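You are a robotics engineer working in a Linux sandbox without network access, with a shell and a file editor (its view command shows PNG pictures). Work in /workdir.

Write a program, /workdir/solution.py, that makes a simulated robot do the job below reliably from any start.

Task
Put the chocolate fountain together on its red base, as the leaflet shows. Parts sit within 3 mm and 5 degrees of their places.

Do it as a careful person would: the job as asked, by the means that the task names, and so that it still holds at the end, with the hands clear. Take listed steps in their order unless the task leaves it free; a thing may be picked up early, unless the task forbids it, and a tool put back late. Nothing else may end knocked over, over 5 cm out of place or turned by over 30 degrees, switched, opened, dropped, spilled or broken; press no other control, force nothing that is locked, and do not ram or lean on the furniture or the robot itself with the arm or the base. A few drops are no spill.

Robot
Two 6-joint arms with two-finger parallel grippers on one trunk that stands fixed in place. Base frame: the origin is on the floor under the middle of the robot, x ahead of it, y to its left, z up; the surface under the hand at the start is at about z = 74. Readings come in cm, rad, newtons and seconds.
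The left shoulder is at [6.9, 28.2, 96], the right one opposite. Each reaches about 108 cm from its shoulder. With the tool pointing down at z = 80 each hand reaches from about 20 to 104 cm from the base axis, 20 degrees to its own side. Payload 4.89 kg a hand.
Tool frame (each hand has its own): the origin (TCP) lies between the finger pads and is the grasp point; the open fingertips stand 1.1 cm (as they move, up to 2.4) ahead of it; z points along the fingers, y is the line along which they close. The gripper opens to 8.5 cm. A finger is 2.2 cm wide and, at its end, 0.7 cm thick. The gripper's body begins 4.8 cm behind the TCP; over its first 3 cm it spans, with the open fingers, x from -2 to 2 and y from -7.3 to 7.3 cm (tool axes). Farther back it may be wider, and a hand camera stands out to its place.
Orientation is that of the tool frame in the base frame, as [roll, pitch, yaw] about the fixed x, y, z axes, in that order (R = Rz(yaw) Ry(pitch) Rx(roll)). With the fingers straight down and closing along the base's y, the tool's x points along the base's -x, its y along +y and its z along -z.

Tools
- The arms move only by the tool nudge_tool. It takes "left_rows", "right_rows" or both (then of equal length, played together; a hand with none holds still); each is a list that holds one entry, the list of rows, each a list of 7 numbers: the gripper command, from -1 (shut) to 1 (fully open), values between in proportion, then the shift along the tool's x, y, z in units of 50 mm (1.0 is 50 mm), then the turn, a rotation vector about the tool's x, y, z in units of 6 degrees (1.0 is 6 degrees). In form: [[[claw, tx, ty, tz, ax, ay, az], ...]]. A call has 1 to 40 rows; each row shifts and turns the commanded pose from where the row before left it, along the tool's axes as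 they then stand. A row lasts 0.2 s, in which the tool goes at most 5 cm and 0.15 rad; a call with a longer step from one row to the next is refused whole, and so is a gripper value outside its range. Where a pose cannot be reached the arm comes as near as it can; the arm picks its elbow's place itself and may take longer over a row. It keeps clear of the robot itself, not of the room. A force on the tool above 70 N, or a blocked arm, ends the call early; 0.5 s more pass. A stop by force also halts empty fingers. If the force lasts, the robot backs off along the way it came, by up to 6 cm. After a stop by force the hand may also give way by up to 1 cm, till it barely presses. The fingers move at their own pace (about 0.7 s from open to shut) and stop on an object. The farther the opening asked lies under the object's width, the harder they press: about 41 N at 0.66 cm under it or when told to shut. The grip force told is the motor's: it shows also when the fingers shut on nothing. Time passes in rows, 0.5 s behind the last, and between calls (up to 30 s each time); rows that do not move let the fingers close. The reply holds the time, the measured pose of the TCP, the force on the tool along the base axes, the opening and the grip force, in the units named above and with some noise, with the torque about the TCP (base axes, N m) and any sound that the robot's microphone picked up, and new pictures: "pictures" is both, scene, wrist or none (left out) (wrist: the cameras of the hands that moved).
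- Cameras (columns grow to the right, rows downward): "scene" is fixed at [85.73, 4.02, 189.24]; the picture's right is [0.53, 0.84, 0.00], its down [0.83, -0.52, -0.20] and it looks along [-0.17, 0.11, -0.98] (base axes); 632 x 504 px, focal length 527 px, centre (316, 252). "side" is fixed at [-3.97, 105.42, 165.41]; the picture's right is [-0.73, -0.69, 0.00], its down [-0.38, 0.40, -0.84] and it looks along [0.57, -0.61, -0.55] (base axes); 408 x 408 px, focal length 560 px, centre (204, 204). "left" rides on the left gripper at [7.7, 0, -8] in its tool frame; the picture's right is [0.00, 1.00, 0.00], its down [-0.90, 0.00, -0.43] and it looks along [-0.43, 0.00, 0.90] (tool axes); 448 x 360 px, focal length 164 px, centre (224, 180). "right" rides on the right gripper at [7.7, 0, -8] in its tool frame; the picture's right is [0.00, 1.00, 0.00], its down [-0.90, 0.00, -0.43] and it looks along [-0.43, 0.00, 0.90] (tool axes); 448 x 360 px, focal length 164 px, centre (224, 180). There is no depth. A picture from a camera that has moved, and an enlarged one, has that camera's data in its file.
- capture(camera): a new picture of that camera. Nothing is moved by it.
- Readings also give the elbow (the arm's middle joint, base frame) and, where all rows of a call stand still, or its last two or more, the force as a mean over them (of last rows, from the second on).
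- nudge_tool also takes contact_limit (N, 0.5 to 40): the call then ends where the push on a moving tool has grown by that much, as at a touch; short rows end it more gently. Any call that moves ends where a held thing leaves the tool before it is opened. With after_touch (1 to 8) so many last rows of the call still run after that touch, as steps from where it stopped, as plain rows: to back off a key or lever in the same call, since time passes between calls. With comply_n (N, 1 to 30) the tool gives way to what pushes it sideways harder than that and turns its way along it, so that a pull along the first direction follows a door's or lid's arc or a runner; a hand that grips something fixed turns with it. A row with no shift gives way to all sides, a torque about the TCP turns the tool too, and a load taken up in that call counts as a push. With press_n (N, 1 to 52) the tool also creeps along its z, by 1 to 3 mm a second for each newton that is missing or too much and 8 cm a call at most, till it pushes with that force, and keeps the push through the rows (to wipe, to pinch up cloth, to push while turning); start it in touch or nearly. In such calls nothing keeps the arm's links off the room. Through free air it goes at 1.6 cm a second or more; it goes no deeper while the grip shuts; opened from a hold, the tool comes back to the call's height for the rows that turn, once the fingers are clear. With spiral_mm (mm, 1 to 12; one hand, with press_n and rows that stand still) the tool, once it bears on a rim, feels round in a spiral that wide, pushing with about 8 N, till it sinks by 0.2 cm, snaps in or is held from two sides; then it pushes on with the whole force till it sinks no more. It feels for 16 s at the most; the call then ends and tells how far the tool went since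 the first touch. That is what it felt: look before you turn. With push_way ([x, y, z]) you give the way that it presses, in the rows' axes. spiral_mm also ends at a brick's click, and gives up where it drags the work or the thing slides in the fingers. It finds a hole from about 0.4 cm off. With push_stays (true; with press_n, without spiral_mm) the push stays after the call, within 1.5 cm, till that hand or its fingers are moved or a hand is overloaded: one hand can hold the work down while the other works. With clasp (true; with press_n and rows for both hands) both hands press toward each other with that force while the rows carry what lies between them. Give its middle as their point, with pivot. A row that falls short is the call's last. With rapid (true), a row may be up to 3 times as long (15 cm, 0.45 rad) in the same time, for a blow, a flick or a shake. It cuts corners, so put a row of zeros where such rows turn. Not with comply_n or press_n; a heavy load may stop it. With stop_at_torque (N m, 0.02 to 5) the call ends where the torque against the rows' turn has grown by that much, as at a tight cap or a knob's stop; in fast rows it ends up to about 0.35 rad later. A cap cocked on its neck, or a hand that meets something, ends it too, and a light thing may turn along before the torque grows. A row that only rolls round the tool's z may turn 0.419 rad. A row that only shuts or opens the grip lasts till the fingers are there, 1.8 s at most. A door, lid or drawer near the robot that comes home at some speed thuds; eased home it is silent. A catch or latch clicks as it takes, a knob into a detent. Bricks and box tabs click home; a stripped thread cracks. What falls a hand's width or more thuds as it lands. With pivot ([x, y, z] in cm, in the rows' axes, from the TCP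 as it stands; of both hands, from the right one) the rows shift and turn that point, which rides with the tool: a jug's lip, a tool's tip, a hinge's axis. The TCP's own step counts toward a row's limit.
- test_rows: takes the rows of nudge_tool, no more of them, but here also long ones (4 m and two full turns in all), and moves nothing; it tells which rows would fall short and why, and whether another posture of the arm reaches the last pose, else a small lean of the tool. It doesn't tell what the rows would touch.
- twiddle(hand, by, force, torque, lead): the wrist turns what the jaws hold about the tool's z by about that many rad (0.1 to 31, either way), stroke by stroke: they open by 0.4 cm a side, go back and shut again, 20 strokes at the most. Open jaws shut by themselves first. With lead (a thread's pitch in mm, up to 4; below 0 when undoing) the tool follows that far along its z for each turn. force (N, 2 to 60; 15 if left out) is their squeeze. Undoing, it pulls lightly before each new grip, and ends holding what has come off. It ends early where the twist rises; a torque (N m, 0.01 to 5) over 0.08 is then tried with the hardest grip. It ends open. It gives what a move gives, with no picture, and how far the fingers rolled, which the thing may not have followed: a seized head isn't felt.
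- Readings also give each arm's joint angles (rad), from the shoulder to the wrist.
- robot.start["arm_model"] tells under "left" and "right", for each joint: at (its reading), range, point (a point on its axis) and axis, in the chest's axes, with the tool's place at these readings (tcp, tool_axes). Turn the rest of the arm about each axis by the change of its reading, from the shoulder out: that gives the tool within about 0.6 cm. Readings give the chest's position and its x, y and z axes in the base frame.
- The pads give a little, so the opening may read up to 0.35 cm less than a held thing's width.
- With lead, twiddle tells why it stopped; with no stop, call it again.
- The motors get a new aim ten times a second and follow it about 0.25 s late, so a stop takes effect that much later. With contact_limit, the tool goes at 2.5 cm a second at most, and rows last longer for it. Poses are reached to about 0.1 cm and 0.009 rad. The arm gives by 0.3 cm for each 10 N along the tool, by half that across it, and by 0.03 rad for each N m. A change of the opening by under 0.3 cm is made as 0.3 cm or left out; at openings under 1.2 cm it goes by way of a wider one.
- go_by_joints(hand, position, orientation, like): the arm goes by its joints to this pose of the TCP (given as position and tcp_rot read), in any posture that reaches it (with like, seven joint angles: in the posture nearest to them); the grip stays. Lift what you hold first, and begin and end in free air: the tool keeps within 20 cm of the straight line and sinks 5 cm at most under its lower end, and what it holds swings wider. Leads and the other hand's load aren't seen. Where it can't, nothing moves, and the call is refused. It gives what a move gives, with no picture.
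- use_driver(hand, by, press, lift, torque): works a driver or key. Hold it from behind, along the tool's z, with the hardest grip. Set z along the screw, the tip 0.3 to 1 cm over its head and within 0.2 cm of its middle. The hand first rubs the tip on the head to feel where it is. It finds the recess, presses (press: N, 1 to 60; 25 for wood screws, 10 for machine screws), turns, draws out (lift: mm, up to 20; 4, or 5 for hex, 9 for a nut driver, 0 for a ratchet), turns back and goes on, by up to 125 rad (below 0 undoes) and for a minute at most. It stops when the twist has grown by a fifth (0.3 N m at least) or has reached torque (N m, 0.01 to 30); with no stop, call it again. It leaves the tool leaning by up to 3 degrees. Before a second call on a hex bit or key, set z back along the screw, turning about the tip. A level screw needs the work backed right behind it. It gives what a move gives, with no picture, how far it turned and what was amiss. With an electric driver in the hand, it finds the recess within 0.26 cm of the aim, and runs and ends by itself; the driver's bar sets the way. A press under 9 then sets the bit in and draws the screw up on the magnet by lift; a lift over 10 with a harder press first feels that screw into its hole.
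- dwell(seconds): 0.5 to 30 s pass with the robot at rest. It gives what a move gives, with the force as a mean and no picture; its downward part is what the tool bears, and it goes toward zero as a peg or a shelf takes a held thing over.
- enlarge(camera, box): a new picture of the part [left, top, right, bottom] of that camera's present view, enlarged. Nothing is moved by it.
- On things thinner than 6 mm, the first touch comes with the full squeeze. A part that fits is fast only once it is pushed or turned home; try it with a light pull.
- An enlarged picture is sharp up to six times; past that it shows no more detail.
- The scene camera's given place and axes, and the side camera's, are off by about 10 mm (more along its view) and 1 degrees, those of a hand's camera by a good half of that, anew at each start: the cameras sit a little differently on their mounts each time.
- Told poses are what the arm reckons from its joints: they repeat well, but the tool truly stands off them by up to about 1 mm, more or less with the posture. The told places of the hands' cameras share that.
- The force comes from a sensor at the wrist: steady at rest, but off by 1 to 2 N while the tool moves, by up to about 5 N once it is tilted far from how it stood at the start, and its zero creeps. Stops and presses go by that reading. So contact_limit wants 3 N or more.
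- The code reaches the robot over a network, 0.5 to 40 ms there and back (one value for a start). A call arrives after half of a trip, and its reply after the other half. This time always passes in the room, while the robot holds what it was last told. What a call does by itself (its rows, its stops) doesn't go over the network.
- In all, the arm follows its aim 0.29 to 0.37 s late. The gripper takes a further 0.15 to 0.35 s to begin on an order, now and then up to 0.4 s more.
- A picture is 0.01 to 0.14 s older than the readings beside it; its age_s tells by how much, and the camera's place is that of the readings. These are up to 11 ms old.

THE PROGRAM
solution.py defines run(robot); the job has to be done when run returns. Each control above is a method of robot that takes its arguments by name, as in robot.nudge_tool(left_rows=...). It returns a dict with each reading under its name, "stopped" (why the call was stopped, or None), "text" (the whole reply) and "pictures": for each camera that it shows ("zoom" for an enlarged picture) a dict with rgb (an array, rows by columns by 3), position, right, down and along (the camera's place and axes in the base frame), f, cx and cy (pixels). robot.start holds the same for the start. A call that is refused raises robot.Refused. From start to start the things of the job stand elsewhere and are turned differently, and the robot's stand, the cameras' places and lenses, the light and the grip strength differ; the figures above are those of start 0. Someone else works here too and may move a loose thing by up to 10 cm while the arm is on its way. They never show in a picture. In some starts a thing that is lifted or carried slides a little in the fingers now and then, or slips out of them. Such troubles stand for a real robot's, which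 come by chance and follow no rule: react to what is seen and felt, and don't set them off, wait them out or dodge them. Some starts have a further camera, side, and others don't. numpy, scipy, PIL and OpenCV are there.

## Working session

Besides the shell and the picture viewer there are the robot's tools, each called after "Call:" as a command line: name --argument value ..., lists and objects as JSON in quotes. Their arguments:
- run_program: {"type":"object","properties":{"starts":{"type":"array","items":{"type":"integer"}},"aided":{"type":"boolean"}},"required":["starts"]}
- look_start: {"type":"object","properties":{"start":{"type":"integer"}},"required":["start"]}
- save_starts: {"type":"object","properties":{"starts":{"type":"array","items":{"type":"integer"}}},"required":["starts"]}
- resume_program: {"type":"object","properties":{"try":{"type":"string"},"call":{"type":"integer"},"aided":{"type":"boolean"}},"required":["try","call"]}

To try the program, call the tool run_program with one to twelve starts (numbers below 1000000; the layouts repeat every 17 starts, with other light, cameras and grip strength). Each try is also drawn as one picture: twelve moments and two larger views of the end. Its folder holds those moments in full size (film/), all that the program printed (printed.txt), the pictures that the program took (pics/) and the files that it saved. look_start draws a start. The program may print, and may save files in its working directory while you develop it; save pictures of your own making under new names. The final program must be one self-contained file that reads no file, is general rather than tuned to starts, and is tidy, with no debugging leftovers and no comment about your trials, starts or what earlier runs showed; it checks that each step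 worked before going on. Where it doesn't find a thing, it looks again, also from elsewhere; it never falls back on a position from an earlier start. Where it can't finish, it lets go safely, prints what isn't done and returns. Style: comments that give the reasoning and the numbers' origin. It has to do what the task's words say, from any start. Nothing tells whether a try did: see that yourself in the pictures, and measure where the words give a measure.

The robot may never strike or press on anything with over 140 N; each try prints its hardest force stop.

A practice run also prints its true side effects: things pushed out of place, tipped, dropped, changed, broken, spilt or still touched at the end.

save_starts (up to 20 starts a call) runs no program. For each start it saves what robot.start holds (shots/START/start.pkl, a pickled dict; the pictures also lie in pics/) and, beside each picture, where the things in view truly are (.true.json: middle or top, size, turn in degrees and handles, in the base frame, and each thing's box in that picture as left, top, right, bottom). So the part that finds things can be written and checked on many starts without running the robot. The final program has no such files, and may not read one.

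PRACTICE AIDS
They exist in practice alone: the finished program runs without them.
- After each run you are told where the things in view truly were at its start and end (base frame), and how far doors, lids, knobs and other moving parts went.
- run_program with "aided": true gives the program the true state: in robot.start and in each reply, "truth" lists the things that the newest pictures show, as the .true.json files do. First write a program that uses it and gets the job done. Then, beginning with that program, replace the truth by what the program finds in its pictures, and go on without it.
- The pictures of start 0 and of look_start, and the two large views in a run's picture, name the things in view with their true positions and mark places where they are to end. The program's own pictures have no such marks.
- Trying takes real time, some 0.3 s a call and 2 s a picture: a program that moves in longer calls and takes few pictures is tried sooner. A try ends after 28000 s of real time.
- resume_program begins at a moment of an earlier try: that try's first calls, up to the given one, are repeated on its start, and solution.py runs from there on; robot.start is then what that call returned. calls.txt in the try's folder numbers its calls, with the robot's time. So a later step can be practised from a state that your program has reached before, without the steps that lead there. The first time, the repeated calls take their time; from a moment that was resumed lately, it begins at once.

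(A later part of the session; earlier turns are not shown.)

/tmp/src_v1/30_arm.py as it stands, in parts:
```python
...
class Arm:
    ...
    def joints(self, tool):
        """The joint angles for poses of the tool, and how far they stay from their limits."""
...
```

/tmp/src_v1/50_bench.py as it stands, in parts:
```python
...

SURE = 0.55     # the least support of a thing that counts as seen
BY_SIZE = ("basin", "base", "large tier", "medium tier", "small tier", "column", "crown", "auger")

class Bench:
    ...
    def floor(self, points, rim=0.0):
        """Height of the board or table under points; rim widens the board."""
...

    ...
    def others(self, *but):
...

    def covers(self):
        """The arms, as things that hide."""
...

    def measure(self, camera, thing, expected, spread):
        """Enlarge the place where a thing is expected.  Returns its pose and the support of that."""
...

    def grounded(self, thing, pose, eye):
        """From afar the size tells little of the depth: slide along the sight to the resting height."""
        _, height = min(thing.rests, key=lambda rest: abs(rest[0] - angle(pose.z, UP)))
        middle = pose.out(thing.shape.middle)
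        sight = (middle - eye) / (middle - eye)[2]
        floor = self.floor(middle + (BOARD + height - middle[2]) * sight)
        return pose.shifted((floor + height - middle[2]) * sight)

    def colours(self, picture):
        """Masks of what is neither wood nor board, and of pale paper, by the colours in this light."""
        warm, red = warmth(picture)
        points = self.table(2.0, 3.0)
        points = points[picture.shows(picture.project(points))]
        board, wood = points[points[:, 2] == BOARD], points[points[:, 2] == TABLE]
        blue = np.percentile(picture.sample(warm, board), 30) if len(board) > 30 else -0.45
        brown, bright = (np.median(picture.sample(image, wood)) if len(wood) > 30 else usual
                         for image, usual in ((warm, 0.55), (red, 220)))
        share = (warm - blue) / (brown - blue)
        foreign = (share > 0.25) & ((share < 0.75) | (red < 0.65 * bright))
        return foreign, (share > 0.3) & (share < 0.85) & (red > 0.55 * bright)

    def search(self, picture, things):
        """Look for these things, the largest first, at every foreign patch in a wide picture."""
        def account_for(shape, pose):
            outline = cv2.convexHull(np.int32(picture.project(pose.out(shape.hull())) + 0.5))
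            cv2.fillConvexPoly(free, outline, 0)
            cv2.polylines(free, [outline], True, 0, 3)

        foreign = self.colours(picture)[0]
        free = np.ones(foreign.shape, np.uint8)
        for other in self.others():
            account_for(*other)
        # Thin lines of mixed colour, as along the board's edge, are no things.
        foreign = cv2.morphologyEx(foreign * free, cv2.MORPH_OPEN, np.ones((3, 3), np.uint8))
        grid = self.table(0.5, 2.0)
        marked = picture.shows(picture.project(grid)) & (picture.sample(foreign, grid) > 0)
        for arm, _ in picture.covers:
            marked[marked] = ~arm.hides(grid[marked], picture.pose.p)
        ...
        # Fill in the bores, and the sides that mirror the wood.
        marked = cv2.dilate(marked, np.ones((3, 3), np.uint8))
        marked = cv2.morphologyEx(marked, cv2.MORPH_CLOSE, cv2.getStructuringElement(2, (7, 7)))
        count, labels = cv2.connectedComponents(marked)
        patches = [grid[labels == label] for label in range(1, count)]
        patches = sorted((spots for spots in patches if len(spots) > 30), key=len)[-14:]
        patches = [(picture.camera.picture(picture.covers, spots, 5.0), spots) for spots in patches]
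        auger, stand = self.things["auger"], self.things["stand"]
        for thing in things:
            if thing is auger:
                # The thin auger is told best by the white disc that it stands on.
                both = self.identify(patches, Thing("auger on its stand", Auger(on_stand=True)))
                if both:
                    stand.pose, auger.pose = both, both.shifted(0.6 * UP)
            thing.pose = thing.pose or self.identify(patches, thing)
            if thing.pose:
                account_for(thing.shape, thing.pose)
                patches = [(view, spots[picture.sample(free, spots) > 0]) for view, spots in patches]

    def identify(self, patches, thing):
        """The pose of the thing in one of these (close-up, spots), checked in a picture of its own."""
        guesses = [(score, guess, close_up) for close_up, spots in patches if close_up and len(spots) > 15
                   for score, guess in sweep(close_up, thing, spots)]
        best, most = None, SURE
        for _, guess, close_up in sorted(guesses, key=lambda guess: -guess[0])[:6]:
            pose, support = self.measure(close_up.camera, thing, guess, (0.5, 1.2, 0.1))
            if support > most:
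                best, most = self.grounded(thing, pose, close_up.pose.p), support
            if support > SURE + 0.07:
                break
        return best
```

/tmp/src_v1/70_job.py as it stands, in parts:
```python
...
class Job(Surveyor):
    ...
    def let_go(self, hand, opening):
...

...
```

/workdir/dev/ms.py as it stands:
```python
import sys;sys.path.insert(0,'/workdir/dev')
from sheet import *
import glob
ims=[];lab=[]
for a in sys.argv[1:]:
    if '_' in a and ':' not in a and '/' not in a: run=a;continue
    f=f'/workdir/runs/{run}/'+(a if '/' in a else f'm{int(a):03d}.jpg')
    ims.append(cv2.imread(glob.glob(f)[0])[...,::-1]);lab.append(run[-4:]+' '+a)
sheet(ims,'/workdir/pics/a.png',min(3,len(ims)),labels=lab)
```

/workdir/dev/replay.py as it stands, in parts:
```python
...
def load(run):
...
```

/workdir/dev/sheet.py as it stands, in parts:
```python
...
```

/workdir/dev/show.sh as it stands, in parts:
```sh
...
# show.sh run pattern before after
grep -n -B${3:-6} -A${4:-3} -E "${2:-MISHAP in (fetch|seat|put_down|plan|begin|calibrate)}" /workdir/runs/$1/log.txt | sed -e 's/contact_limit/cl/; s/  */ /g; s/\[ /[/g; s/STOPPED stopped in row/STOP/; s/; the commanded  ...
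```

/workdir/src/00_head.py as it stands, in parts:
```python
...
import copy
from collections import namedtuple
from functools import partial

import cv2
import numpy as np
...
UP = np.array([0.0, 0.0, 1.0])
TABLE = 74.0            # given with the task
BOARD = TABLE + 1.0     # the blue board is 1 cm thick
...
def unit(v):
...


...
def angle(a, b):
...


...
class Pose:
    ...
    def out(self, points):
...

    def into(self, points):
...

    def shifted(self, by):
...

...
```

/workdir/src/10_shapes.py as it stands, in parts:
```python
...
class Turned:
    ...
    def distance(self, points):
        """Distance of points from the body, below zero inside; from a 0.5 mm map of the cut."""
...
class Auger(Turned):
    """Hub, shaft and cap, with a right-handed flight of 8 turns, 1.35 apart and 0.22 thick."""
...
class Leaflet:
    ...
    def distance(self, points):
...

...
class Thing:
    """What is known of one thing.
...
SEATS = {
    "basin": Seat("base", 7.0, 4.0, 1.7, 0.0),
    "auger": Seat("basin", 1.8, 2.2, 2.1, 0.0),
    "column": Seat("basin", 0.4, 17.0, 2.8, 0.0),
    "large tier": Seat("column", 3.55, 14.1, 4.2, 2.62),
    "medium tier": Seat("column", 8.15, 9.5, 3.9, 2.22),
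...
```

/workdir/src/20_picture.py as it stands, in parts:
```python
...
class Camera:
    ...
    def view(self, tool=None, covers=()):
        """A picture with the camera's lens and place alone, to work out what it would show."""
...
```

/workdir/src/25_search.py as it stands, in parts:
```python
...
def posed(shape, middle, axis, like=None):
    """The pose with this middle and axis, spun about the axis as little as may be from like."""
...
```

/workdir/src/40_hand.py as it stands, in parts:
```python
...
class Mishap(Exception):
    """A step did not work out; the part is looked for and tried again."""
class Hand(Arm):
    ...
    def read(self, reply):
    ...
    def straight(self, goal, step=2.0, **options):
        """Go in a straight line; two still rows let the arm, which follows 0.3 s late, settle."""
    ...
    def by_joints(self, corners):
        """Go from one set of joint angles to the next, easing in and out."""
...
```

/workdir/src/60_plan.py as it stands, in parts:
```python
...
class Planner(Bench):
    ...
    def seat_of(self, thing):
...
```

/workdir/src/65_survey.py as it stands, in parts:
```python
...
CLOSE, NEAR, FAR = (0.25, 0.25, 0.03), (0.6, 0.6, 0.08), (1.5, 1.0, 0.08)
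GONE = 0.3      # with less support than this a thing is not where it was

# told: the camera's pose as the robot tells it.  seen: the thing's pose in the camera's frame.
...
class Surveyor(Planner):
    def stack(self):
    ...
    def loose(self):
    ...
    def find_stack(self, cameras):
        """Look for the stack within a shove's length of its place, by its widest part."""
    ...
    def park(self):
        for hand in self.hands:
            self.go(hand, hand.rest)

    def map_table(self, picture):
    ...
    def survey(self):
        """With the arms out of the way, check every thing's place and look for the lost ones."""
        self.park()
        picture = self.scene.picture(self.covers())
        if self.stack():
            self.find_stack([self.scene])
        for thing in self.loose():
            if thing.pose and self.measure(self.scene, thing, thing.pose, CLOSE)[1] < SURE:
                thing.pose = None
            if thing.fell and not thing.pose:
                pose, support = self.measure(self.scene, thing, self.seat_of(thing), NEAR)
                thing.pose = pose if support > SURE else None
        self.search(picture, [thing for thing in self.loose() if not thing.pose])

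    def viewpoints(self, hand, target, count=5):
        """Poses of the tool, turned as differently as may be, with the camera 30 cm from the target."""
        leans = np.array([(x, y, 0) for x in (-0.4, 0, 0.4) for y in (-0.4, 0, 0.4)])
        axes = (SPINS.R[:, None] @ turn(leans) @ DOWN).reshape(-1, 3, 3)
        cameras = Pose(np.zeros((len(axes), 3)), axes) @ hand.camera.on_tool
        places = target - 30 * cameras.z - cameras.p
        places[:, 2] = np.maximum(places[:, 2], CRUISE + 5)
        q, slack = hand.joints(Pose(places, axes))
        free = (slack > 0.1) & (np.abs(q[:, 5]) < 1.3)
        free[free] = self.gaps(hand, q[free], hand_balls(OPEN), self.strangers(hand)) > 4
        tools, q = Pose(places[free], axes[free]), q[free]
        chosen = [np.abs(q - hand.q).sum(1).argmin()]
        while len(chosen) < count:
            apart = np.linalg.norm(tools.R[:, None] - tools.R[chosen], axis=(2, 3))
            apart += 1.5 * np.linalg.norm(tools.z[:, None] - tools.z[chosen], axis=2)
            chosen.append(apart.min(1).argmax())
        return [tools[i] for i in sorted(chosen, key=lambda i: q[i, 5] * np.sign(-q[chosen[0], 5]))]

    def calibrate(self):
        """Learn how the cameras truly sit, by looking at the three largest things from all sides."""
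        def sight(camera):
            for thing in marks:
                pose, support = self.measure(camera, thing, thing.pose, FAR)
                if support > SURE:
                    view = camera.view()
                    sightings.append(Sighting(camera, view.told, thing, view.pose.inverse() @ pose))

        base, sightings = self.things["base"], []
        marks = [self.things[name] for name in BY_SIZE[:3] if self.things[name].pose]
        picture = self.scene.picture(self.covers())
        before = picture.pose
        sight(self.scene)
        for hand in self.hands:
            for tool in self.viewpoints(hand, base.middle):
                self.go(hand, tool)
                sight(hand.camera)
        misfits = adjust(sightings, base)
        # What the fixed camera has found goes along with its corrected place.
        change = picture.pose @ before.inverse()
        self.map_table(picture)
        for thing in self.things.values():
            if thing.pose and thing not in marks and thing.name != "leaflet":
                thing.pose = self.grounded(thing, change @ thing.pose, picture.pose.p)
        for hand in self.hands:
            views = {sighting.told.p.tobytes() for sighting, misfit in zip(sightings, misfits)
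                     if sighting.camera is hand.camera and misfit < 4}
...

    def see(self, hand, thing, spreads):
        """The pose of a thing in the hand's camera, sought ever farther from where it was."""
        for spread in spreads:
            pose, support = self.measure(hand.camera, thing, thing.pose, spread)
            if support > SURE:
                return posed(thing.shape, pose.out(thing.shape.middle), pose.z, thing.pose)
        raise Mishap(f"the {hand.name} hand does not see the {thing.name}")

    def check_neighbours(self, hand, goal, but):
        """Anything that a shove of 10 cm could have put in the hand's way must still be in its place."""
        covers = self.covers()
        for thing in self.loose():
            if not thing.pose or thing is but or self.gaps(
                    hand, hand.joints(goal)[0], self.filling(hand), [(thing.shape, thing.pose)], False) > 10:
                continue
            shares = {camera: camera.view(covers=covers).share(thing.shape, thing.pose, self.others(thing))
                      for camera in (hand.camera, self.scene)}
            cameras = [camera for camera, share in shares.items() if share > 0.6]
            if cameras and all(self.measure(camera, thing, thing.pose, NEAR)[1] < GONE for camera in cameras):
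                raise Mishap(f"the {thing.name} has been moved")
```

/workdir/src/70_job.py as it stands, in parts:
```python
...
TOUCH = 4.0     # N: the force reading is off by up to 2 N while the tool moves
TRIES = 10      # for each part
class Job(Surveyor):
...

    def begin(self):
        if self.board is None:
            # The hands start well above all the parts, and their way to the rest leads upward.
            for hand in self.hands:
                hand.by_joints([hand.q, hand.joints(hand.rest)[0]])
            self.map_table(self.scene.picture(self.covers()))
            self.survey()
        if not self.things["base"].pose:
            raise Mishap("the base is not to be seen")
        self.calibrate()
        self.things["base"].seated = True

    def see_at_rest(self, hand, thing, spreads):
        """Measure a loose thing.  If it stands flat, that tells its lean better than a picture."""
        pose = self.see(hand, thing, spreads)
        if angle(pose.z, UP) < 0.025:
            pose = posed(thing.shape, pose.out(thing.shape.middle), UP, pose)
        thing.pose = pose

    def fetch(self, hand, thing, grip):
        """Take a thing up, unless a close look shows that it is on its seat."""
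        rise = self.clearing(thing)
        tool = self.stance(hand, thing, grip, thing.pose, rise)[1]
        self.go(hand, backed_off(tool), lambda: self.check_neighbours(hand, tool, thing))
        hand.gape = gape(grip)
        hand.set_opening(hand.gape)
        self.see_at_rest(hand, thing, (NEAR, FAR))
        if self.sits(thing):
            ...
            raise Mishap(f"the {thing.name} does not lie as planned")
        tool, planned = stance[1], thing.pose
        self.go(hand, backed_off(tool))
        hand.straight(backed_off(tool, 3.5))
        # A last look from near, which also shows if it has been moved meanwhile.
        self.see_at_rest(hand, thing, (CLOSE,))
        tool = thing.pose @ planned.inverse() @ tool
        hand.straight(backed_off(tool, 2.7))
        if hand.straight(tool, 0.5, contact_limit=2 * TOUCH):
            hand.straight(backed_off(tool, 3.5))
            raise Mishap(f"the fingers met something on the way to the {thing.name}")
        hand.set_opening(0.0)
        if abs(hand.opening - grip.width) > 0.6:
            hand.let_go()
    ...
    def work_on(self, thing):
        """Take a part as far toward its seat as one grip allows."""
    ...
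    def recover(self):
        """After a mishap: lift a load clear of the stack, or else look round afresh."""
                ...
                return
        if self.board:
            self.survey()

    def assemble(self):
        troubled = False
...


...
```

Call:
run_program --starts '[19,20,22,28,31,32]' --aided true

```text
start 19: the program ran to its end; ended at 495 s after 308 calls; force stops 0; side effects: none; picture: runs/009_start19/film.png
truly, at the start (base frame, cm): fountain base middle [68.5, 3.3, 80.5], turned -178.0 degrees; fountain basin middle [63.5, -16.5, 76.6], turned -90.0 degrees; spiral auger middle [54.0, -30.0, 83.4], turned -90.0 degrees; fountain column middle [59.6, -51.1, 76.3], turned 5.0 degrees; large fountain tier middle [65.6, 22.8, 77.2], turned -175.0 degrees; medium fountain tier middle [55.5, 45.7, 77.0], turned -118.0 degrees; small fountain tier middle [49.9, 25.8, 76.8], turned 89.0 degrees; fountain crown middle [72.7, 45.9, 76.7], turned 62.0 degrees; blue fountain board middle [61.5, 5.0, 75.8], turned -90.0 degrees; fountain leaflet middle [89.4, 36.1, 87.3], turned -90.0 degrees
truly, at the end (base frame, cm): fountain base middle [68.5, 3.3, 80.5], turned -178.0 degrees; fountain basin middle [68.6, 3.3, 83.6], turned -108.0 degrees; spiral auger middle [68.5, 3.3, 91.6], turned -60.0 degrees; fountain column middle [68.6, 3.2, 91.2], turned 65.0 degrees; large fountain tier middle [68.6, 3.3, 88.2], turned -165.0 degrees; medium fountain tier middle [68.6, 3.2, 92.6], turned -134.0 degrees; small fountain tier middle [68.6, 3.2, 96.7], turned 75.0 degrees; fountain crown middle [68.6, 3.3, 100.6], turned 32.0 degrees
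the large tier slipped out of the fingers

start 20: the program ran to its end; ended at 480 s after 278 calls; force stops 0; side effects: none; picture: runs/009_start20/film.png
truly, at the start (base frame, cm): fountain base middle [66.6, 16.4, 80.5], turned 38.0 degrees; fountain basin middle [68.0, -6.2, 76.6], turned -91.0 degrees; spiral auger middle [58.3, -19.6, 83.4], turned -91.0 degrees; fountain column middle [88.7, -39.0, 76.3], turned 23.0 degrees; large fountain tier middle [71.9, 35.3, 77.2], turned -91.0 degrees; medium fountain tier middle [60.6, 48.9, 77.0], turned -91.0 degrees; small fountain tier middle [59.0, 37.1, 76.8], turned -176.0 degrees; fountain crown middle [77.8, 59.7, 75.7], turned -48.0 degrees; blue fountain board middle [66.2, 15.3, 75.8], turned -91.0 degrees
truly, at the end (base frame, cm): fountain base middle [66.6, 16.4, 80.5], turned 38.0 degrees; fountain basin middle [66.6, 16.4, 83.6], turned -76.0 degrees; spiral auger middle [66.6, 16.4, 91.6], turned -55.0 degrees; fountain column middle [66.6, 16.4, 91.2], turned 40.0 degrees; large fountain tier middle [66.7, 16.4, 88.2], turned -106.0 degrees; medium fountain tier middle [66.6, 16.4, 92.6], turned -121.0 degrees; small fountain tier middle [66.6, 16.3, 96.7], turned -176.0 degrees; fountain crown middle [66.6, 16.4, 100.6], turned -77.0 degrees

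start 22: the program ran to its end; ended at 505 s after 293 calls; force stops 0; side effects: none; picture: runs/009_start22/film.png
truly, at the start (base frame, cm): fountain base middle [66.5, 10.0, 80.5], turned -90.0 degrees; fountain basin middle [64.0, -9.7, 76.6], turned 80.0 degrees; spiral auger middle [59.0, -25.0, 83.4], turned -90.0 degrees; fountain column middle [95.9, -26.1, 76.2], turned -95.0 degrees; large fountain tier middle [72.0, 30.0, 77.2], turned -90.0 degrees; medium fountain tier middle [63.5, 48.0, 77.0], turned 83.0 degrees; small fountain tier middle [50.2, 21.8, 76.6], turned -147.0 degrees; fountain crown middle [77.6, 53.7, 76.3], turned 104.0 degrees; blue fountain board middle [66.5, 10.0, 75.8], turned -90.0 degrees; fountain leaflet middle [93.0, 39.0, 87.3], turned -90.0 degrees
truly, at the end (base frame, cm): fountain base middle [66.5, 10.0, 80.5], turned -90.0 degrees; fountain basin middle [66.5, 9.9, 83.6], turned 95.0 degrees; spiral auger middle [66.5, 10.0, 91.6], turned -70.0 degrees; fountain column middle [66.6, 9.9, 91.2], turned -37.0 degrees; large fountain tier middle [66.6, 9.8, 88.2], turned -105.0 degrees; medium fountain tier middle [66.6, 9.9, 92.6], turned 53.0 degrees; small fountain tier middle [66.6, 9.9, 96.7], turned -117.0 degrees; fountain crown middle [66.5, 9.9, 100.6], turned 59.0 degrees

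start 28: the program ran to its end; ended at 520 s after 292 calls; force stops 0; side effects: none; picture: runs/009_start28/film.png
truly, at the start (base frame, cm): fountain base middle [70.8, 12.7, 80.5], turned -173.0 degrees; fountain basin middle [68.5, -6.5, 76.6], turned -90.0 degrees; spiral auger middle [59.0, -20.0, 83.4], turned -90.0 degrees; fountain column middle [96.5, -7.5, 76.2], turned 72.0 degrees; large fountain tier middle [72.0, 35.0, 77.2], turned -90.0 degrees; medium fountain tier middle [60.5, 48.5, 77.0], turned -90.0 degrees; small fountain tier middle [55.0, 26.1, 76.8], turned -108.0 degrees; fountain crown middle [75.3, 53.0, 76.7], turned 51.0 degrees; fountain leaflet middle [93.0, 44.0, 87.3], turned -90.0 degrees; blue fountain board middle [66.5, 15.0, 75.8], turned -90.0 degrees
truly, at the end (base frame, cm): fountain base middle [70.8, 12.7, 80.5], turned -172.0 degrees; fountain basin middle [70.8, 12.6, 83.6], turned -75.0 degrees; spiral auger middle [70.8, 12.7, 91.6], turned -68.0 degrees; fountain column middle [70.9, 12.6, 91.2], turned -150.0 degrees; large fountain tier middle [71.0, 12.6, 88.2], turned -90.0 degrees; medium fountain tier middle [71.0, 12.7, 92.6], turned -119.0 degrees; small fountain tier middle [70.9, 12.6, 96.7], turned -107.0 degrees; fountain crown middle [70.8, 12.7, 100.6], turned 22.0 degrees

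start 31: the program ran to its end; ended at 443 s after 267 calls; force stops 0; side effects: none; picture: runs/009_start31/film.png
truly, at the start (base frame, cm): fountain base middle [69.8, 11.1, 80.5], turned 9.0 degrees; fountain basin middle [70.8, -10.0, 76.6], turned -5.0 degrees; spiral auger middle [59.0, -25.0, 83.4], turned -90.0 degrees; fountain column middle [78.4, -44.8, 76.3], turned 176.0 degrees; large fountain tier middle [72.0, 30.0, 77.2], turned -90.0 degrees; medium fountain tier middle [61.5, 47.0, 77.0], turned -32.0 degrees; small fountain tier middle [53.0, 27.4, 76.8], turned 167.0 degrees; fountain crown middle [77.9, 42.0, 76.7], turned -119.0 degrees; fountain leaflet middle [93.0, 39.0, 87.3], turned -90.0 degrees; blue fountain board middle [66.5, 10.0, 75.8], turned -90.0 degrees
truly, at the end (base frame, cm): fountain base middle [69.8, 11.1, 80.5], turned 9.0 degrees; fountain basin middle [69.9, 11.2, 83.6], turned 10.0 degrees; spiral auger middle [69.8, 11.1, 91.6], turned -106.0 degrees; fountain column middle [69.9, 11.2, 91.2], turned -73.0 degrees; large fountain tier middle [69.9, 11.2, 88.2], turned -90.0 degrees; medium fountain tier middle [69.9, 11.2, 92.6], turned -62.0 degrees; small fountain tier middle [69.8, 11.2, 96.7], turned 151.0 degrees; fountain crown middle [69.9, 11.2, 100.6], turned -135.0 degrees

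start 32: the program ran to its end; ended at 332 s after 216 calls; force stops 0; side effects: none; picture: runs/009_start32/film.png
truly, at the start (base frame, cm): fountain base middle [69.9, 12.6, 80.5], turned -116.0 degrees; fountain basin middle [67.9, -10.5, 76.6], turned -91.0 degrees; spiral auger middle [58.1, -23.9, 83.4], turned -91.0 degrees; fountain column middle [95.3, -23.0, 76.2], turned 89.0 degrees; large fountain tier middle [72.0, 30.9, 77.2], turned -91.0 degrees; medium fountain tier middle [60.7, 44.6, 77.0], turned -91.0 degrees; small fountain tier middle [55.1, 30.1, 76.8], turned -178.0 degrees; fountain crown middle [72.6, 46.0, 76.7], turned -56.0 degrees; blue fountain board middle [66.2, 11.0, 75.8], turned -91.0 degrees
truly, at the end (base frame, cm): fountain base middle [69.9, 12.6, 80.5], turned -116.0 degrees; fountain basin middle [69.9, 12.5, 83.6], turned -76.0 degrees; spiral auger middle [69.9, 12.5, 91.6], turned -60.0 degrees; fountain column middle [95.3, -23.0, 76.2], turned 89.0 degrees; large fountain tier middle [72.0, 30.9, 77.2], turned -91.0 degrees; medium fountain tier middle [60.7, 44.6, 77.0], turned -91.0 degrees; small fountain tier middle [55.1, 30.1, 76.8], turned -178.0 degrees; fountain crown middle [72.6, 46.0, 76.7], turned -56.0 degrees
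the right hand does not see the column
the right hand does not see the column
the column does not lie as planned
no hand can take the column to its seat
no hand can take the column to its seat
no hand can take the column to its seat
no hand can take the column to its seat
no hand can take the column to its seat
no hand can take the column to its seat
no hand can take the column to its seat
the column is not in place
```

```bash
cd /workdir; cat dev/survey_out.txt | cut -c1-170; sed -e 's/contact_limit/cl/; s/  */ /g; s/\[ /[/g; s/STOPPED stopped in row/STOP/; s/; the commanded pose.*//; s/rot \[[^]]*\]//' runs/009_start32/log.txt | awk '/PLAN column/,/no hand/' | grep -v -E "scene (large|medium|small|crown|basin)" | cut -c1-170 | head -70
```

```text
0 leaf [26. 30.] -0.01 |bas 84 |bas 71 |lar 83 |med 77 |sma 98 |col 94 |cro 89 |aug 80 12 16
1 leaf [28. 25.] 0.04 |bas 86 |bas 88 |lar 99 |med 98 |sma 98 |col 96 |cro 80 |aug 73 10 17
2 leaf [3. 1.] -0.02 |bas 90 |bas 86 |lar 100 |med 94 |sma 98 |col 69 |cro 94 |aug 84 11 18
3 leaf [28. 30.] 0.04 |bas 82 |bas 64 |lar 98 |med 97 |sma 97 |col 69 |cro 88 |aug 79 8 14
4 leaf [ 2. -1.] -0.04 |bas 85 |bas 93 |lar 98 |med 96 |sma 96 |col 91 |cro 89 |aug 74 9 16
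5 leaf [-0. -1.] 0.02 |bas 88 |bas 75 |lar 89 |med 92 |sma 96 |col 74 |cro 86 |aug 70 10 15
6 leaf [0. 0.] -0.03 |bas 88 |bas 87 |lar 99 |med 100 |sma 94 |col 92 |cro 93 |aug 82 12 18
7 leaf [29. 34.] -0.05 |bas 85 |bas 79 |lar 81 |med 89 |sma 97 |col 88 |cro 88 |aug 72 9 16
8 leaf [28. 25.] 0.00 |bas 91 |bas 79 |lar 97 |med 99 |sma 85 |col 91 |cro 87 |aug 75 11 18
9 leaf [29. 24.] -0.02 |bas 90 |bas 86 |lar 99 |med 99 |sma 94 |col 86 |cro 94 |aug 79 9 15
10 leaf [-1. -2.] 0.01 |bas 88 |bas 84 |lar 97 |med 95 |sma 93 |col 81 |cro 89 |aug 74 10 16
11 leaf [-0.  3.] -0.01 |bas 85 |bas 84 |lar 98 |med 98 |sma 99 |col 80 |cro 93 |aug 83 10 16
12 leaf [25. 28.] -0.02 |bas 83 |bas 84 |lar 98 |med 97 |sma 93 |col 92 |cro 88 |aug 80 10 16
13 leaf [-1. -3.] 0.00 |bas 86 |bas 88 |lar 98 |med 96 |sma 90 |col 88 |cro 96 |aug 76 12 19
14 leaf [ 2. -2.] -0.00 |bas 82 |bas 82 |lar 90 |med 96 |sma 84 |col x28 x40 x20 x21 69 |cro 88 |aug 71 8 20
15 leaf [-2.  0.] 0.03 |bas 85 |bas 72 |lar 98 |med 97 |sma 96 |col 90 |cro 87 |aug 83 7 14
16 leaf [29. 28.] 0.03 |bas 89 |bas 85 |lar 96 |med 96 |sma 80 |col 86 |cro 88 |aug 76 10 18
[196.7 c123] PLAN column
[196.7 c123] plan: right -100 4.22 (array([64.49, -17.71, 77.86]), array([0.5 , 0.86, -0.07])) cpu 6.2
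[196.7 c123] FETCH right column 
[208.1 c124] right 14 rows at [94.24 -23.21 97.43] off [0.12 -1.3 0.16]mm  F [0. 0.6 0.4] open 3.36 
[208.1 c124] CHECK_NEIGHBOURS right column
[210.2 c125] right 7 rows at [94.24 -23.17 86.37] off [0.12 -0.9 -0.21]mm  F [-0.5 0.2 0.3] open 3.36 
[211.4 c126] right 1 rows at [94.24 -23.16 86.37] off [0.12 -0.8 -0.21]mm  F [-0.5 0.1 0.2] open 6.24 
[211.4 c127] m061 right column s=0.60 n=152 sp=0.6 mid=[95.47 -23.11 75.41] d=[0.2 0. -0.84] ax=[99.98 -1.92 0.76] ERR [0.17 -0.11 -0.79] tilt 94
[213.9 c128] right 5 rows at [93.95 -23.16 85.47] off [-0.02 -0.84 -0.04]mm  F [-0.1 0.7 0.1] open 6.27 
[215.5 c129] right 5 rows at [94.52 -23.13 79.96] off [0.68 -0.44 -0.36]mm  F [-0.8 0.5 0.5] open 6.24 
[215.5 c130] m062 right column s=0.51 n=175 sp=0.25 mid=[95.64 -23.08 75.78] d=[0.16 0.03 0.37] ax=[99.82 -0.93 5.96] ERR [0.34 -0.08 -0.42] tilt 94
[215.5 c130] MISHAP in fetch the right hand does not see the column
[215.5 c130] RECOVER
[215.5 c130] SURVEY
[215.5 c130] PARK
[223.1 c131] right 29 rows at [30.04 -62.1 111.92] off [0.4 -1. -0.8]mm  F [-0.4 0.2 0.1] open 6.27 
[223.1 c132] FIND_STACK 
[223.1 c138] m067 scene column s=0.61 n=189 sp=0.25 mid=[95.49 -23.4 75.41] d=[0.02 -0.3 -0.01] ax=[99.91 -1.47 -3.93] ERR [0.19 -0.4 -0.79] tilt 94
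[223.1 c139] PLAN column
[223.1 c139] plan: right -100 4.22 (array([64.49, -17.71, 77.86]), array([0.5 , 0.86, -0.07])) cpu 8.0
[223.1 c139] FETCH right column 
[242.2 c140] right 25 rows at [93.97 -23.09 96.94] off [0.18 -0.14 -0.29]mm  F [-0.7 0.6 -0.1] open 6.27 
[242.2 c140] CHECK_NEIGHBOURS right column
[244.3 c141] right 7 rows at [93.95 -23.09 85.47] off [-0.02 -0.14 -0.04]mm  F [-0.3 1.1 0.3] open 6.27 
[245.1 c142] right 1 rows at [93.95 -23.09 85.48] off [-0.02 -0.14 0.06]mm  F [-0.4 1.2 0. ] open 6.27 
[245.1 c143] m069 right column s=0.51 n=161 sp=0.6 mid=[95.5 -23.09 75.53] d=[0.02 0.02 0.12] ax=[99.97 -2.02 -0.99] ERR [0.2 -0.09 -0.67] tilt 94
[245.1 c144] m070 right column s=0.53 n=114 sp=1.5 mid=[95.71 -23.12 75.24] d=[0.24 -0.01 -0.17] ax=[99.87 -1.29 5.02] ERR [0.41 -0.12 -0.96] tilt 94
[245.1 c144] MISHAP in fetch the right hand does not see the column
[245.1 c144] RECOVER
[245.1 c144] SURVEY
[245.1 c144] PARK
[253.1 c145] right 27 rows at [30.06 -62.13 111.9 ] off [0.6 -1.3 -1. ]mm  F [0.2 0.3 -0.2] open 6.27 
[253.1 c146] FIND_STACK 
[253.1 c152] m075 scene column s=0.62 n=189 sp=0.25 mid=[95.49 -23.4 75.42] d=[0.01 -0.29 0.01] ax=[99.9 -1.49 -4.14] ERR [0.19 -0.4 -0.78] tilt 94
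[253.1 c153] PLAN column
[253.1 c153] plan: right -100 4.22 (array([64.49, -17.71, 77.86]), array([0.5 , 0.86, -0.07])) cpu 7.4
[253.1 c153] FETCH right column 
[271.4 c154] right 25 rows at [93.97 -23.15 96.98] off [0.18 -0.74 0.11]mm  F [-0.2 0.5 0.6] open 6.27 
[271.4 c154] CHECK_NEIGHBOURS right column
[273.4 c155] right 7 rows at [94.04 -23.16 85.47] off [0.88 -0.84 -0.04]mm  F [-0.7 0.4 0.4] open 6.24 
[274.3 c156] right 1 rows at [94.04 -23.15 85.47] off [0.88 -0.74 -0.04]mm  F [-0.7 0.5 0.2] open 6.27 
[274.3 c157] m077 right column s=0.54 n=163 sp=0.6 mid=[95.51 -23.08 75.59] d=[0.04 0.03 0.18] ax=[99.97 -2.03 -1.39] ERR [0.21 -0.08 -0.61] tilt 94
[274.3 c158] m078 right column s=0.60 n=112 sp=1.5 mid=[95.73 -23.13 74.92] d=[0.26 -0.03 -0.49] ax=[99.85 -1.22 5.39] ERR [0.43 -0.13 -1.28] tilt 94
[274.3 c158] MISHAP in fetch the column does not lie as planned
[274.3 c158] RECOVER
[274.3 c158] SURVEY
[274.3 c158] PARK
[282.4 c159] right 27 rows at [30.11 -62.14 111.86] off [1.1 -1.4 -1.4]mm  F [-0.4 0.6 0.4] open 6.27 
[282.4 c160] FIND_STACK 
[282.4 c166] m083 scene column s=0.67 n=179 sp=0.25 mid=[95.63 -23.58 74.91] d=[-0.1 -0.44 -0.01] ax=[100. -0.34 -0.82] ERR [0.33 -0.58 -1.29] tilt 94
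[282.4 c168] PLAN column
[282.4 c168] MISHAP in plan no hand can take the column to its seat
[282.4 c176] PLAN column
[282.4 c176] MISHAP in plan no hand can take the column to its seat
[282.4 c184] PLAN column
[282.4 c184] MISHAP in plan no hand can take the column to its seat
[282.4 c192] PLAN column
[282.4 c192] MISHAP in plan no hand can take the column to its seat
[282.4 c200] PLAN column
[282.4 c200] MISHAP in plan no hand can take the column to its seat
[282.4 c208] PLAN column
[282.4 c208] MISHAP in plan no hand can take the column to its seat
[282.4 c216] PLAN column
[282.4 c216] MISHAP in plan no hand can take the column to its seat
```

```bash
cd /workdir && python3 dev/ms.py 009_start32 61 62 78; for s in 19 20 22 28 31; do echo == $s; awk '/PLAN column/,/SEAT/' runs/009_start$s/log.txt | grep -E "column s=|plan:|MISHAP" | sed -e 's/  */ /g; s/\[ /[/g; s/mid=\[[^]]*\]//' | cut -c1-140; done
```

```text
== 19
[185.9 c124] plan: right -50 4.22 None cpu 2.1
[197.6 c128] m062 right column s=0.78 n=146 sp=0.6  d=[0.12 -0.01 0.1 ] ax=[7.48 -99.5 -6.62] ERR [0.11 -0.01 0.05] tilt 94
[199.7 c130] m063 right column s=0.80 n=143 sp=0.25  d=[-0.01 0.03 -0.01] ax=[7.76 -99.47 -6.7 ] ERR [0.1 0.02 0.04] tilt 94
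[207.8 c135] m064 right column s=0.84 n=125 sp=0.25  d=[0.07 -0. -0.04] ax=[7.54 -99.44 -7.41] ERR [0.1 0.03 0.08] tilt 95
== 20
[190.2 c119] plan: right -50 4.22 None cpu 2.2
[207.7 c124] m060 right column s=0.80 n=147 sp=0.6  d=[-0.15 0.01 -0.1 ] ax=[33.6 -93.96 -6.59] ERR [-0. -0.05 -0.15] tilt 94
[210.2 c126] m061 right column s=0.88 n=152 sp=0.25  d=[-0.01 0. -0.01] ax=[33.8 -93.87 -6.8 ] ERR [-0.02 -0.05 -0.16] tilt 94
[219.1 c131] m062 right column s=0.91 n=126 sp=0.25  d=[0.19 0.09 -0.05] ax=[33.54 -93.98 -6.58] ERR [0.01 -0.01 -0.15] tilt 94
== 22
[197.8 c126] plan: right -100 4.22 (array([61.81, -17.66, 77.86]), array([0.86, 0.5 , -0.07])) cpu 6.7
[213.8 c131] m065 right column s=0.71 n=170 sp=0.6  d=[-0.04 0. -0.07] ax=[99.78 -1.52 -6.45] ERR [-0.06 -0.08 -0.02] tilt 94
[216.0 c133] m066 right column s=0.69 n=193 sp=0.25  d=[-0.02 -0.02 0. ] ax=[99.78 -1.5 -6.49] ERR [-0.08 -0.1 -0.02] tilt 94
[224.2 c138] m067 right column s=0.65 n=194 sp=0.25  d=[0.01 -0.24 0.03] ax=[99.78 -2.63 -6.07] ERR [0.01 -0.03 0.03] tilt 94
[224.2 c138] plan: right 100 4.17 (array([61.81, -8.88, 77.86]), array([0.86, -0.5 , -0.07])) cpu 8.3
[239.9 c142] m069 right column s=0.78 n=195 sp=0.25  d=[-0.03 0.01 -0.01] ax=[86.4 -49.7 -8.02] ERR [-0.04 0.02 -0.01] tilt 95
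[248.9 c148] m070 right column s=0.68 n=174 sp=0.6  d=[-0.13 -0.36 -0.01] ax=[87.08 -48.74 -6.42] ERR [-0.05 -0.03 -0.11] tilt 94
[248.9 c148] plan: right -50 4.22 None cpu 3.3
[257.1 c151] m071 right column s=0.70 n=153 sp=0.6  d=[0.02 0.01 0.12] ax=[86.97 -48.94 -6.42] ERR [-0.03 -0.02 0.01] tilt 94
[259.2 c153] m072 right column s=0.74 n=153 sp=0.25  d=[-0.01 0. 0.01] ax=[87.03 -48.79 -6.77] ERR [-0.04 -0.02 0.02] tilt 94
[267.6 c158] m073 right column s=0.88 n=126 sp=0.25  d=[-0.02 -0. -0.07] ax=[87.01 -48.76 -7.11] ERR [-0. -0.03 0.05] tilt 94
== 28
[197.2 c121] plan: right -110 4.22 (array([61.87, -4.6 , 77.86]), array([0.86, -0.5 , -0.07])) cpu 9.8
[216.5 c125] m060 right column s=0.66 n=174 sp=0.6  d=[0.13 0.01 -0.26] ax=[99.65 -5.55 -6.24] ERR [0.01 0.06 -0.21] tilt 94
[218.9 c127] m061 right column s=0.63 n=208 sp=0.25  d=[-0.13 0.02 0.15] ax=[99.62 -5.67 -6.65] ERR [-0.12 0.08 -0.06] tilt 94
[226.8 c132] m062 right column s=0.63 n=215 sp=0.25  d=[0.02 0.05 -0.02] ax=[99.64 -5.21 -6.71] ERR [-0.12 0.01 -0.09] tilt 94
[226.8 c132] plan: right 110 4.14 (array([61.87, -4.6 , 77.86]), array([0.86, -0.5 , -0.07])) cpu 7.9
[241.5 c135] m063 right column s=0.70 n=217 sp=0.25  d=[0.02 0.05 -0.01] ax=[86.46 -49.76 -7.05] ERR [-0.05 0.14 -0.08] tilt 94
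[250.9 c141] m064 right column s=0.66 n=180 sp=0.6  d=[0.05 -0.17 -0.18] ax=[86.52 -49.76 -6.15] ERR [0. 0.02 -0.24] tilt 94
[250.9 c141] plan: right -60 4.22 None cpu 3.8
[260.0 c144] m065 right column s=0.68 n=140 sp=0.6  d=[-0.12 0.09 0.24] ax=[86.5 -49.76 -6.5 ] ERR [-0.11 0.12 0. ] tilt 94
[262.4 c146] m066 right column s=0.74 n=145 sp=0.25  d=[-0. -0.03 -0.02] ax=[86.66 -49.45 -6.61] ERR [-0.12 0.09 -0.01] tilt 94
[270.7 c151] m067 right column s=0.91 n=115 sp=0.25  d=[0.04 -0.02 0.02] ax=[86.96 -48.82 -7.33] ERR [-0.04 0.03 0.09] tilt 95
== 31
[186.7 c122] plan: right -50 4.22 None cpu 2.0
[198.1 c126] m062 right column s=0.71 n=146 sp=0.6  d=[0.13 0.02 0.06] ax=[1.38 -99.79 -6.39] ERR [0.01 -0.07 0.01] tilt 94
[200.3 c128] m063 right column s=0.69 n=148 sp=0.25  d=[0. 0.03 0.04] ax=[0.82 -99.8 -6.28] ERR [0.02 -0.04 0.05] tilt 94
[208.2 c133] m064 right column s=0.74 n=129 sp=0.25  d=[0.04 0.05 -0.12] ax=[1.31 -99.85 -5.38] ERR [0.06 -0.07 -0.02] tilt 93
```

View /workdir/pics/a.png

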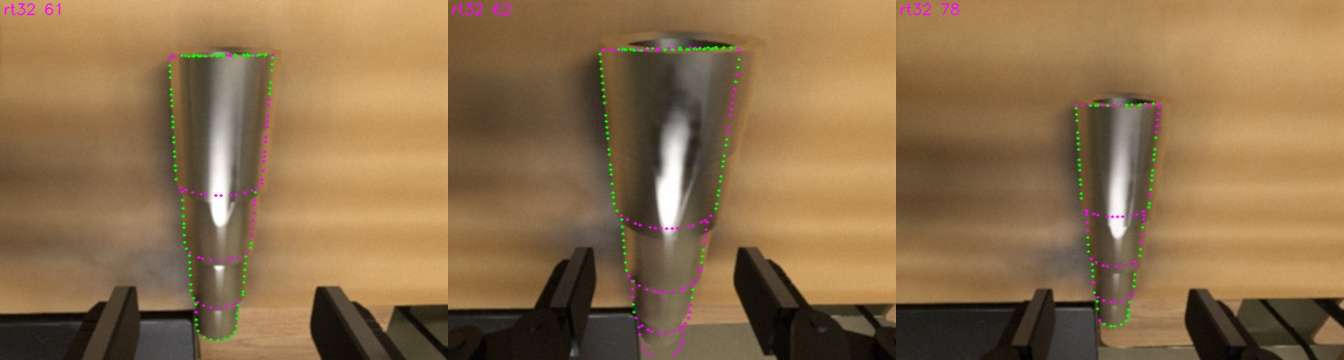

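```bash
cd /workdir && cat > dev/ed.py <<'P'
def sub(path, old, new):
    path='/workdir/src/'+path
    s=open(path).read()
    assert s.count(old)==1, (path, old[:60], s.count(old))
    open(path,'w').write(s.replace(old,new))
def between(path, start, end, new):
    path='/workdir/src/'+path
    s=open(path).read()
    a=s.index(start); b=s.index(end,a) if end else len(s)
    open(path,'w').write(s[:a]+new+s[b:])
P
cd dev && python3 - <<'P'
from ed import *
between('50_bench.py','    def grounded(','    def colours(','''    def grounded(self, thing, pose, eye):
        """A picture tells a thing's direction best; take lean and distance from the top it rests on."""
        def slid(pose):
            hull = pose.out(shape.hull(24))
            return pose.shifted((self.floor(hull, -0.8) - hull[:, 2]).max() * sight / sight[2])

        shape = thing.shape
        sight = pose.out(shape.middle) - eye
        pose = slid(slid(pose))
        hull, lean = pose.out(shape.hull(24)), angle(pose.z, UP)
        foot = hull[hull[:, 2] < hull[:, 2].min() + 1.2]
        rest = min((rest for rest, _ in thing.rests), key=lambda rest: abs(rest - lean))
        # Only across the board's edge can it lean any other way.
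        if np.ptp([self.floor(foot, rim) for rim in (-0.5, 0.5)]) == 0 or abs(rest - lean) < 0.025:
            pose = posed(shape, pose.out(shape.middle), np.sin(rest) * unit(pose.z * [1, 1, 0])
                         + np.cos(rest) * UP, pose)
        return slid(pose)

    def alone(self, thing, pose):
        """Is it apart from all other things, so that it must rest on the table or the board?"""
        balls = thing.shape.balls()
        return all((shape.distance(place.into(pose.out(balls[:, :3]))) - balls[:, 3]).min() > 0.7
                   for shape, place in self.others(thing))

''')
sub('50_bench.py','''SURE = 0.55     # the least support of a thing that counts as seen
''','''# Support of a thing that counts as seen.  Chrome mirrors the wood, which can make half of an outline
# vanish, so less will do where it is expected.  Bare wood or a wrong thing gives 0.1 to 0.4.
SURE, FAINT, GONE = 0.55, 0.43, 0.3
''')
sub('65_survey.py','''GONE = 0.3      # with less support than this a thing is not where it was
''','')
sub('50_bench.py','''        for thing in things:
            if thing is auger:
                # The thin auger is told best by the white disc that it stands on.
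                both = self.identify(patches, Thing("auger on its stand", Auger(on_stand=True)))
                if both:
                    stand.pose, auger.pose = both, both.shifted(0.6 * UP)
            thing.pose = thing.pose or self.identify(patches, thing)
''','''        for least, thing in product((SURE, FAINT), things):
            if thing.pose:
                continue
            if thing is auger and not auger.fell:
                # The thin auger is told best by the white disc that it stands on.
                both = self.identify(patches, Thing("auger on its stand", Auger(on_stand=True)), least)
                if both:
                    stand.pose, auger.pose = both, both.shifted(0.6 * UP)
            thing.pose = thing.pose or self.identify(patches, thing, least)
''')
sub('50_bench.py','def identify(self, patches, thing):','def identify(self, patches, thing, least):')
sub('50_bench.py','best, most = None, SURE\n','best, most = None, least\n')
sub('00_head.py','from functools import partial\n','from functools import partial\nfrom itertools import product\n')

between('65_survey.py','        for thing in self.loose():\n            if thing.pose and self.measure','    def viewpoints(','''        for thing in self.loose():
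            if thing.pose or thing.fell:        # what falls over its seat slides on to that
                pose, support = self.measure(self.scene, thing, thing.pose or self.seat_of(thing), NEAR)
                if support < SURE:
                    thing.pose = None
                elif self.alone(thing, pose):
                    thing.pose = self.grounded(thing, pose, picture.pose.p)
                else:
                    thing.pose = thing.pose or pose
        self.search(picture, self.loose())

''')
between('65_survey.py','        base, sightings = self.things["base"], []','        sight(self.scene)','''        self.park()
        picture = self.scene.picture(self.covers())
        self.map_table(picture)
        base, marks, sightings = self.things["base"], [self.things[name] for name in BY_SIZE[:3]], []
        for thing in marks:
            thing.pose = None
        self.search(picture, marks)
        if not all(thing.pose for thing in marks):
            raise Mishap("the base, the basin or the large tier is not to be seen")
''')
between('65_survey.py','        # What the fixed camera has found goes along','        for hand in self.hands:\n            views','''        self.map_table(picture)     # anew, now that the fixed camera's true place is known
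''')
between('65_survey.py','    def see(self, hand','    def check_neighbours','''    def see(self, hand, thing, spreads):
        """The pose of a thing in the hand's camera, sought ever farther from where it was."""
        best, most = None, FAINT
        for spread in spreads:
            pose, support = self.measure(hand.camera, thing, thing.pose, spread)
            middle = pose.out(thing.shape.middle)
            if support > (most if np.linalg.norm((middle - thing.middle)[:2]) < 0.6 else SURE):
                best, most = posed(thing.shape, middle, pose.z, thing.pose), support
            if most > SURE:
                break
        if best is None:
            raise Mishap(f"the {hand.name} hand does not see the {thing.name}")
        return best

''')
between('70_job.py','    def begin(self):','    def fetch(','''    def begin(self):
        if self.board is None:
            # The hands start well above all the parts, and their way to the rest leads upward.
            for hand in self.hands:
                hand.by_joints([hand.q, hand.joints(hand.rest)[0]])
        self.calibrate()
        self.things["base"].seated = True
        self.survey()

    def see_at_rest(self, hand, thing, spreads):
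        pose = self.see(hand, thing, spreads)
        if self.alone(thing, pose):
            pose = self.grounded(thing, pose, hand.camera.view().pose.p)
        elif angle(pose.z, UP) < 0.025:
            pose = posed(thing.shape, pose.out(thing.shape.middle), UP, pose)
        thing.pose = pose

''')
sub('70_job.py','''        if self.board:
            self.survey()''','''        if self.stack():
            self.survey()''')
sub('50_bench.py','''        foreign = self.colours(picture)[0]
        free =''','''        if all(thing.pose for thing in things):
            return
        foreign = self.colours(picture)[0]
        free =''')
P
cd .. && ./build.sh dev/debug.py && sed -n '/def calibrate/,/def see/p' src/65_survey.py | head -40; cd dev; python3 t_survey.py 2 5 14 0
```

```text
1844 solution.py
    def calibrate(self):
        """Learn how the cameras truly sit, by looking at the three largest things from all sides."""
        def sight(camera):
            for thing in marks:
                pose, support = self.measure(camera, thing, thing.pose, FAR)
                if support > SURE:
                    view = camera.view()
                    sightings.append(Sighting(camera, view.told, thing, view.pose.inverse() @ pose))

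        self.park()
        picture = self.scene.picture(self.covers())
        self.map_table(picture)
        base, marks, sightings = self.things["base"], [self.things[name] for name in BY_SIZE[:3]], []
        for thing in marks:
            thing.pose = None
        self.search(picture, marks)
        if not all(thing.pose for thing in marks):
            raise Mishap("the base, the basin or the large tier is not to be seen")
        sight(self.scene)
        for hand in self.hands:
            for tool in self.viewpoints(hand, base.middle):
                self.go(hand, tool)
                sight(hand.camera)
        misfits = adjust(sightings, base)
        self.map_table(picture)     # anew, now that the fixed camera's true place is known
        for hand in self.hands:
            views = {sighting.told.p.tobytes() for sighting, misfit in zip(sightings, misfits)
                     if sighting.camera is hand.camera and misfit < 4}
            if len(views) < 4:
                raise Mishap(f"the {hand.name} camera's views do not agree")

    def see(self, hand, thing, spreads):
2 leaf [3. 1.] -0.02 |bas 90 |bas 86 |lar 100 |med 94 |sma 98 |col 69 |cro 94 |aug 84 10 18
5 leaf [-0. -1.] 0.02 |bas 88 |bas 75 |lar 89 |med 92 |sma 96 |col 74 |cro 86 |aug 70 7 15
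14 leaf [ 2. -2.] -0.00 |bas 82 |bas 82 |lar 90 |med 96 |sma 84 |col x28 x40 x20 x21 69 |cro 88 |aug 71 9 20
0 leaf [26. 30.] -0.01 |bas 84 |bas 71 |lar 83 |med 77 |sma 98 |col 94 |cro 89 |aug 80 8 16
```

```bash
cd /workdir/dev && python3 - <<'P'
from ed import *
sub('50_bench.py','''        """Is it apart from all other things, so that it must rest on the table or the board?"""
        balls = thing.shape.balls()
        return all((shape.distance(place.into(pose.out(balls[:, :3]))) - balls[:, 3]).min() > 0.7
                   for shape, place in self.others(thing))
''','''        """Is it low and apart from all other things, so that it must rest on the table or board?"""
        balls = thing.shape.balls()
        centres, radii = pose.out(balls[:, :3]), balls[:, 3]
        return (centres[:, 2] - radii).min() < BOARD + 3 and all(
            (shape.distance(place.into(centres)) - radii).min() > 0.7 for shape, place in self.others(thing))
''')
between('70_job.py','    def assemble(self):',None,'''    def to_do(self):
        return [self.things[name] for name in ("base", *SEATS) if not self.things[name].seated]

    def assemble(self):
        """Work on the first part that is not in place, till none is left or it has had its tries."""
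        tries, troubled = Counter(), False
        while self.to_do() and tries[self.to_do()[0]] < TRIES:
            tries[self.to_do()[0]] += 1
            try:
                if troubled:
                    self.recover()
                troubled = False
                self.work_on(self.to_do()[0])
                if not self.to_do():
                    self.survey()       # the last look, with the hands clear
            except Mishap as mishap:
                print(f"Setback: {mishap}.")
                troubled = True

    def withdraw(self):
        """Set down by touch what is still held, and get the hands clear."""
        for hand in self.hands:
            if hand.load:
                above = hand.load.pose.out(hand.load.shape.hull())[:, 2].min() - TABLE
                hand.straight(hand.aim.shifted(-above * UP), 0.45, contact_limit=TOUCH)
                hand.let_go()
        self.park()


def run(robot):
    job = Job(robot)
    job.assemble()
    try:
        job.withdraw()
    except Mishap as mishap:
        print(f"The hands may not be clear: {mishap}.")
    missing = ", ".join(thing.name for thing in job.to_do() if thing.name in SEATS)
    print(f"Not in place: {missing}." if missing else "The fountain is put together.")
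''')
sub('00_head.py','from collections import namedtuple','from collections import Counter, namedtuple')
sub('65_survey.py','''                if support > SURE:
                    return

    def park''','''                if support > SURE:
                    return True
        return False

    def park''')
sub('65_survey.py','''        if self.stack():
            self.find_stack([self.scene])
''','''        if self.find_stack([self.scene]):
            # Only the part that went on last can have been knocked off by itself.
            last = self.stack()[-1]
            if last.name in SEATS and self.measure(self.scene, last, last.pose, CLOSE)[1] < GONE:
                last.pose, last.seated, last.fell = None, False, True
''')
P
cd .. && ./build.sh dev/debug.py
```

```text
1861 solution.py
```

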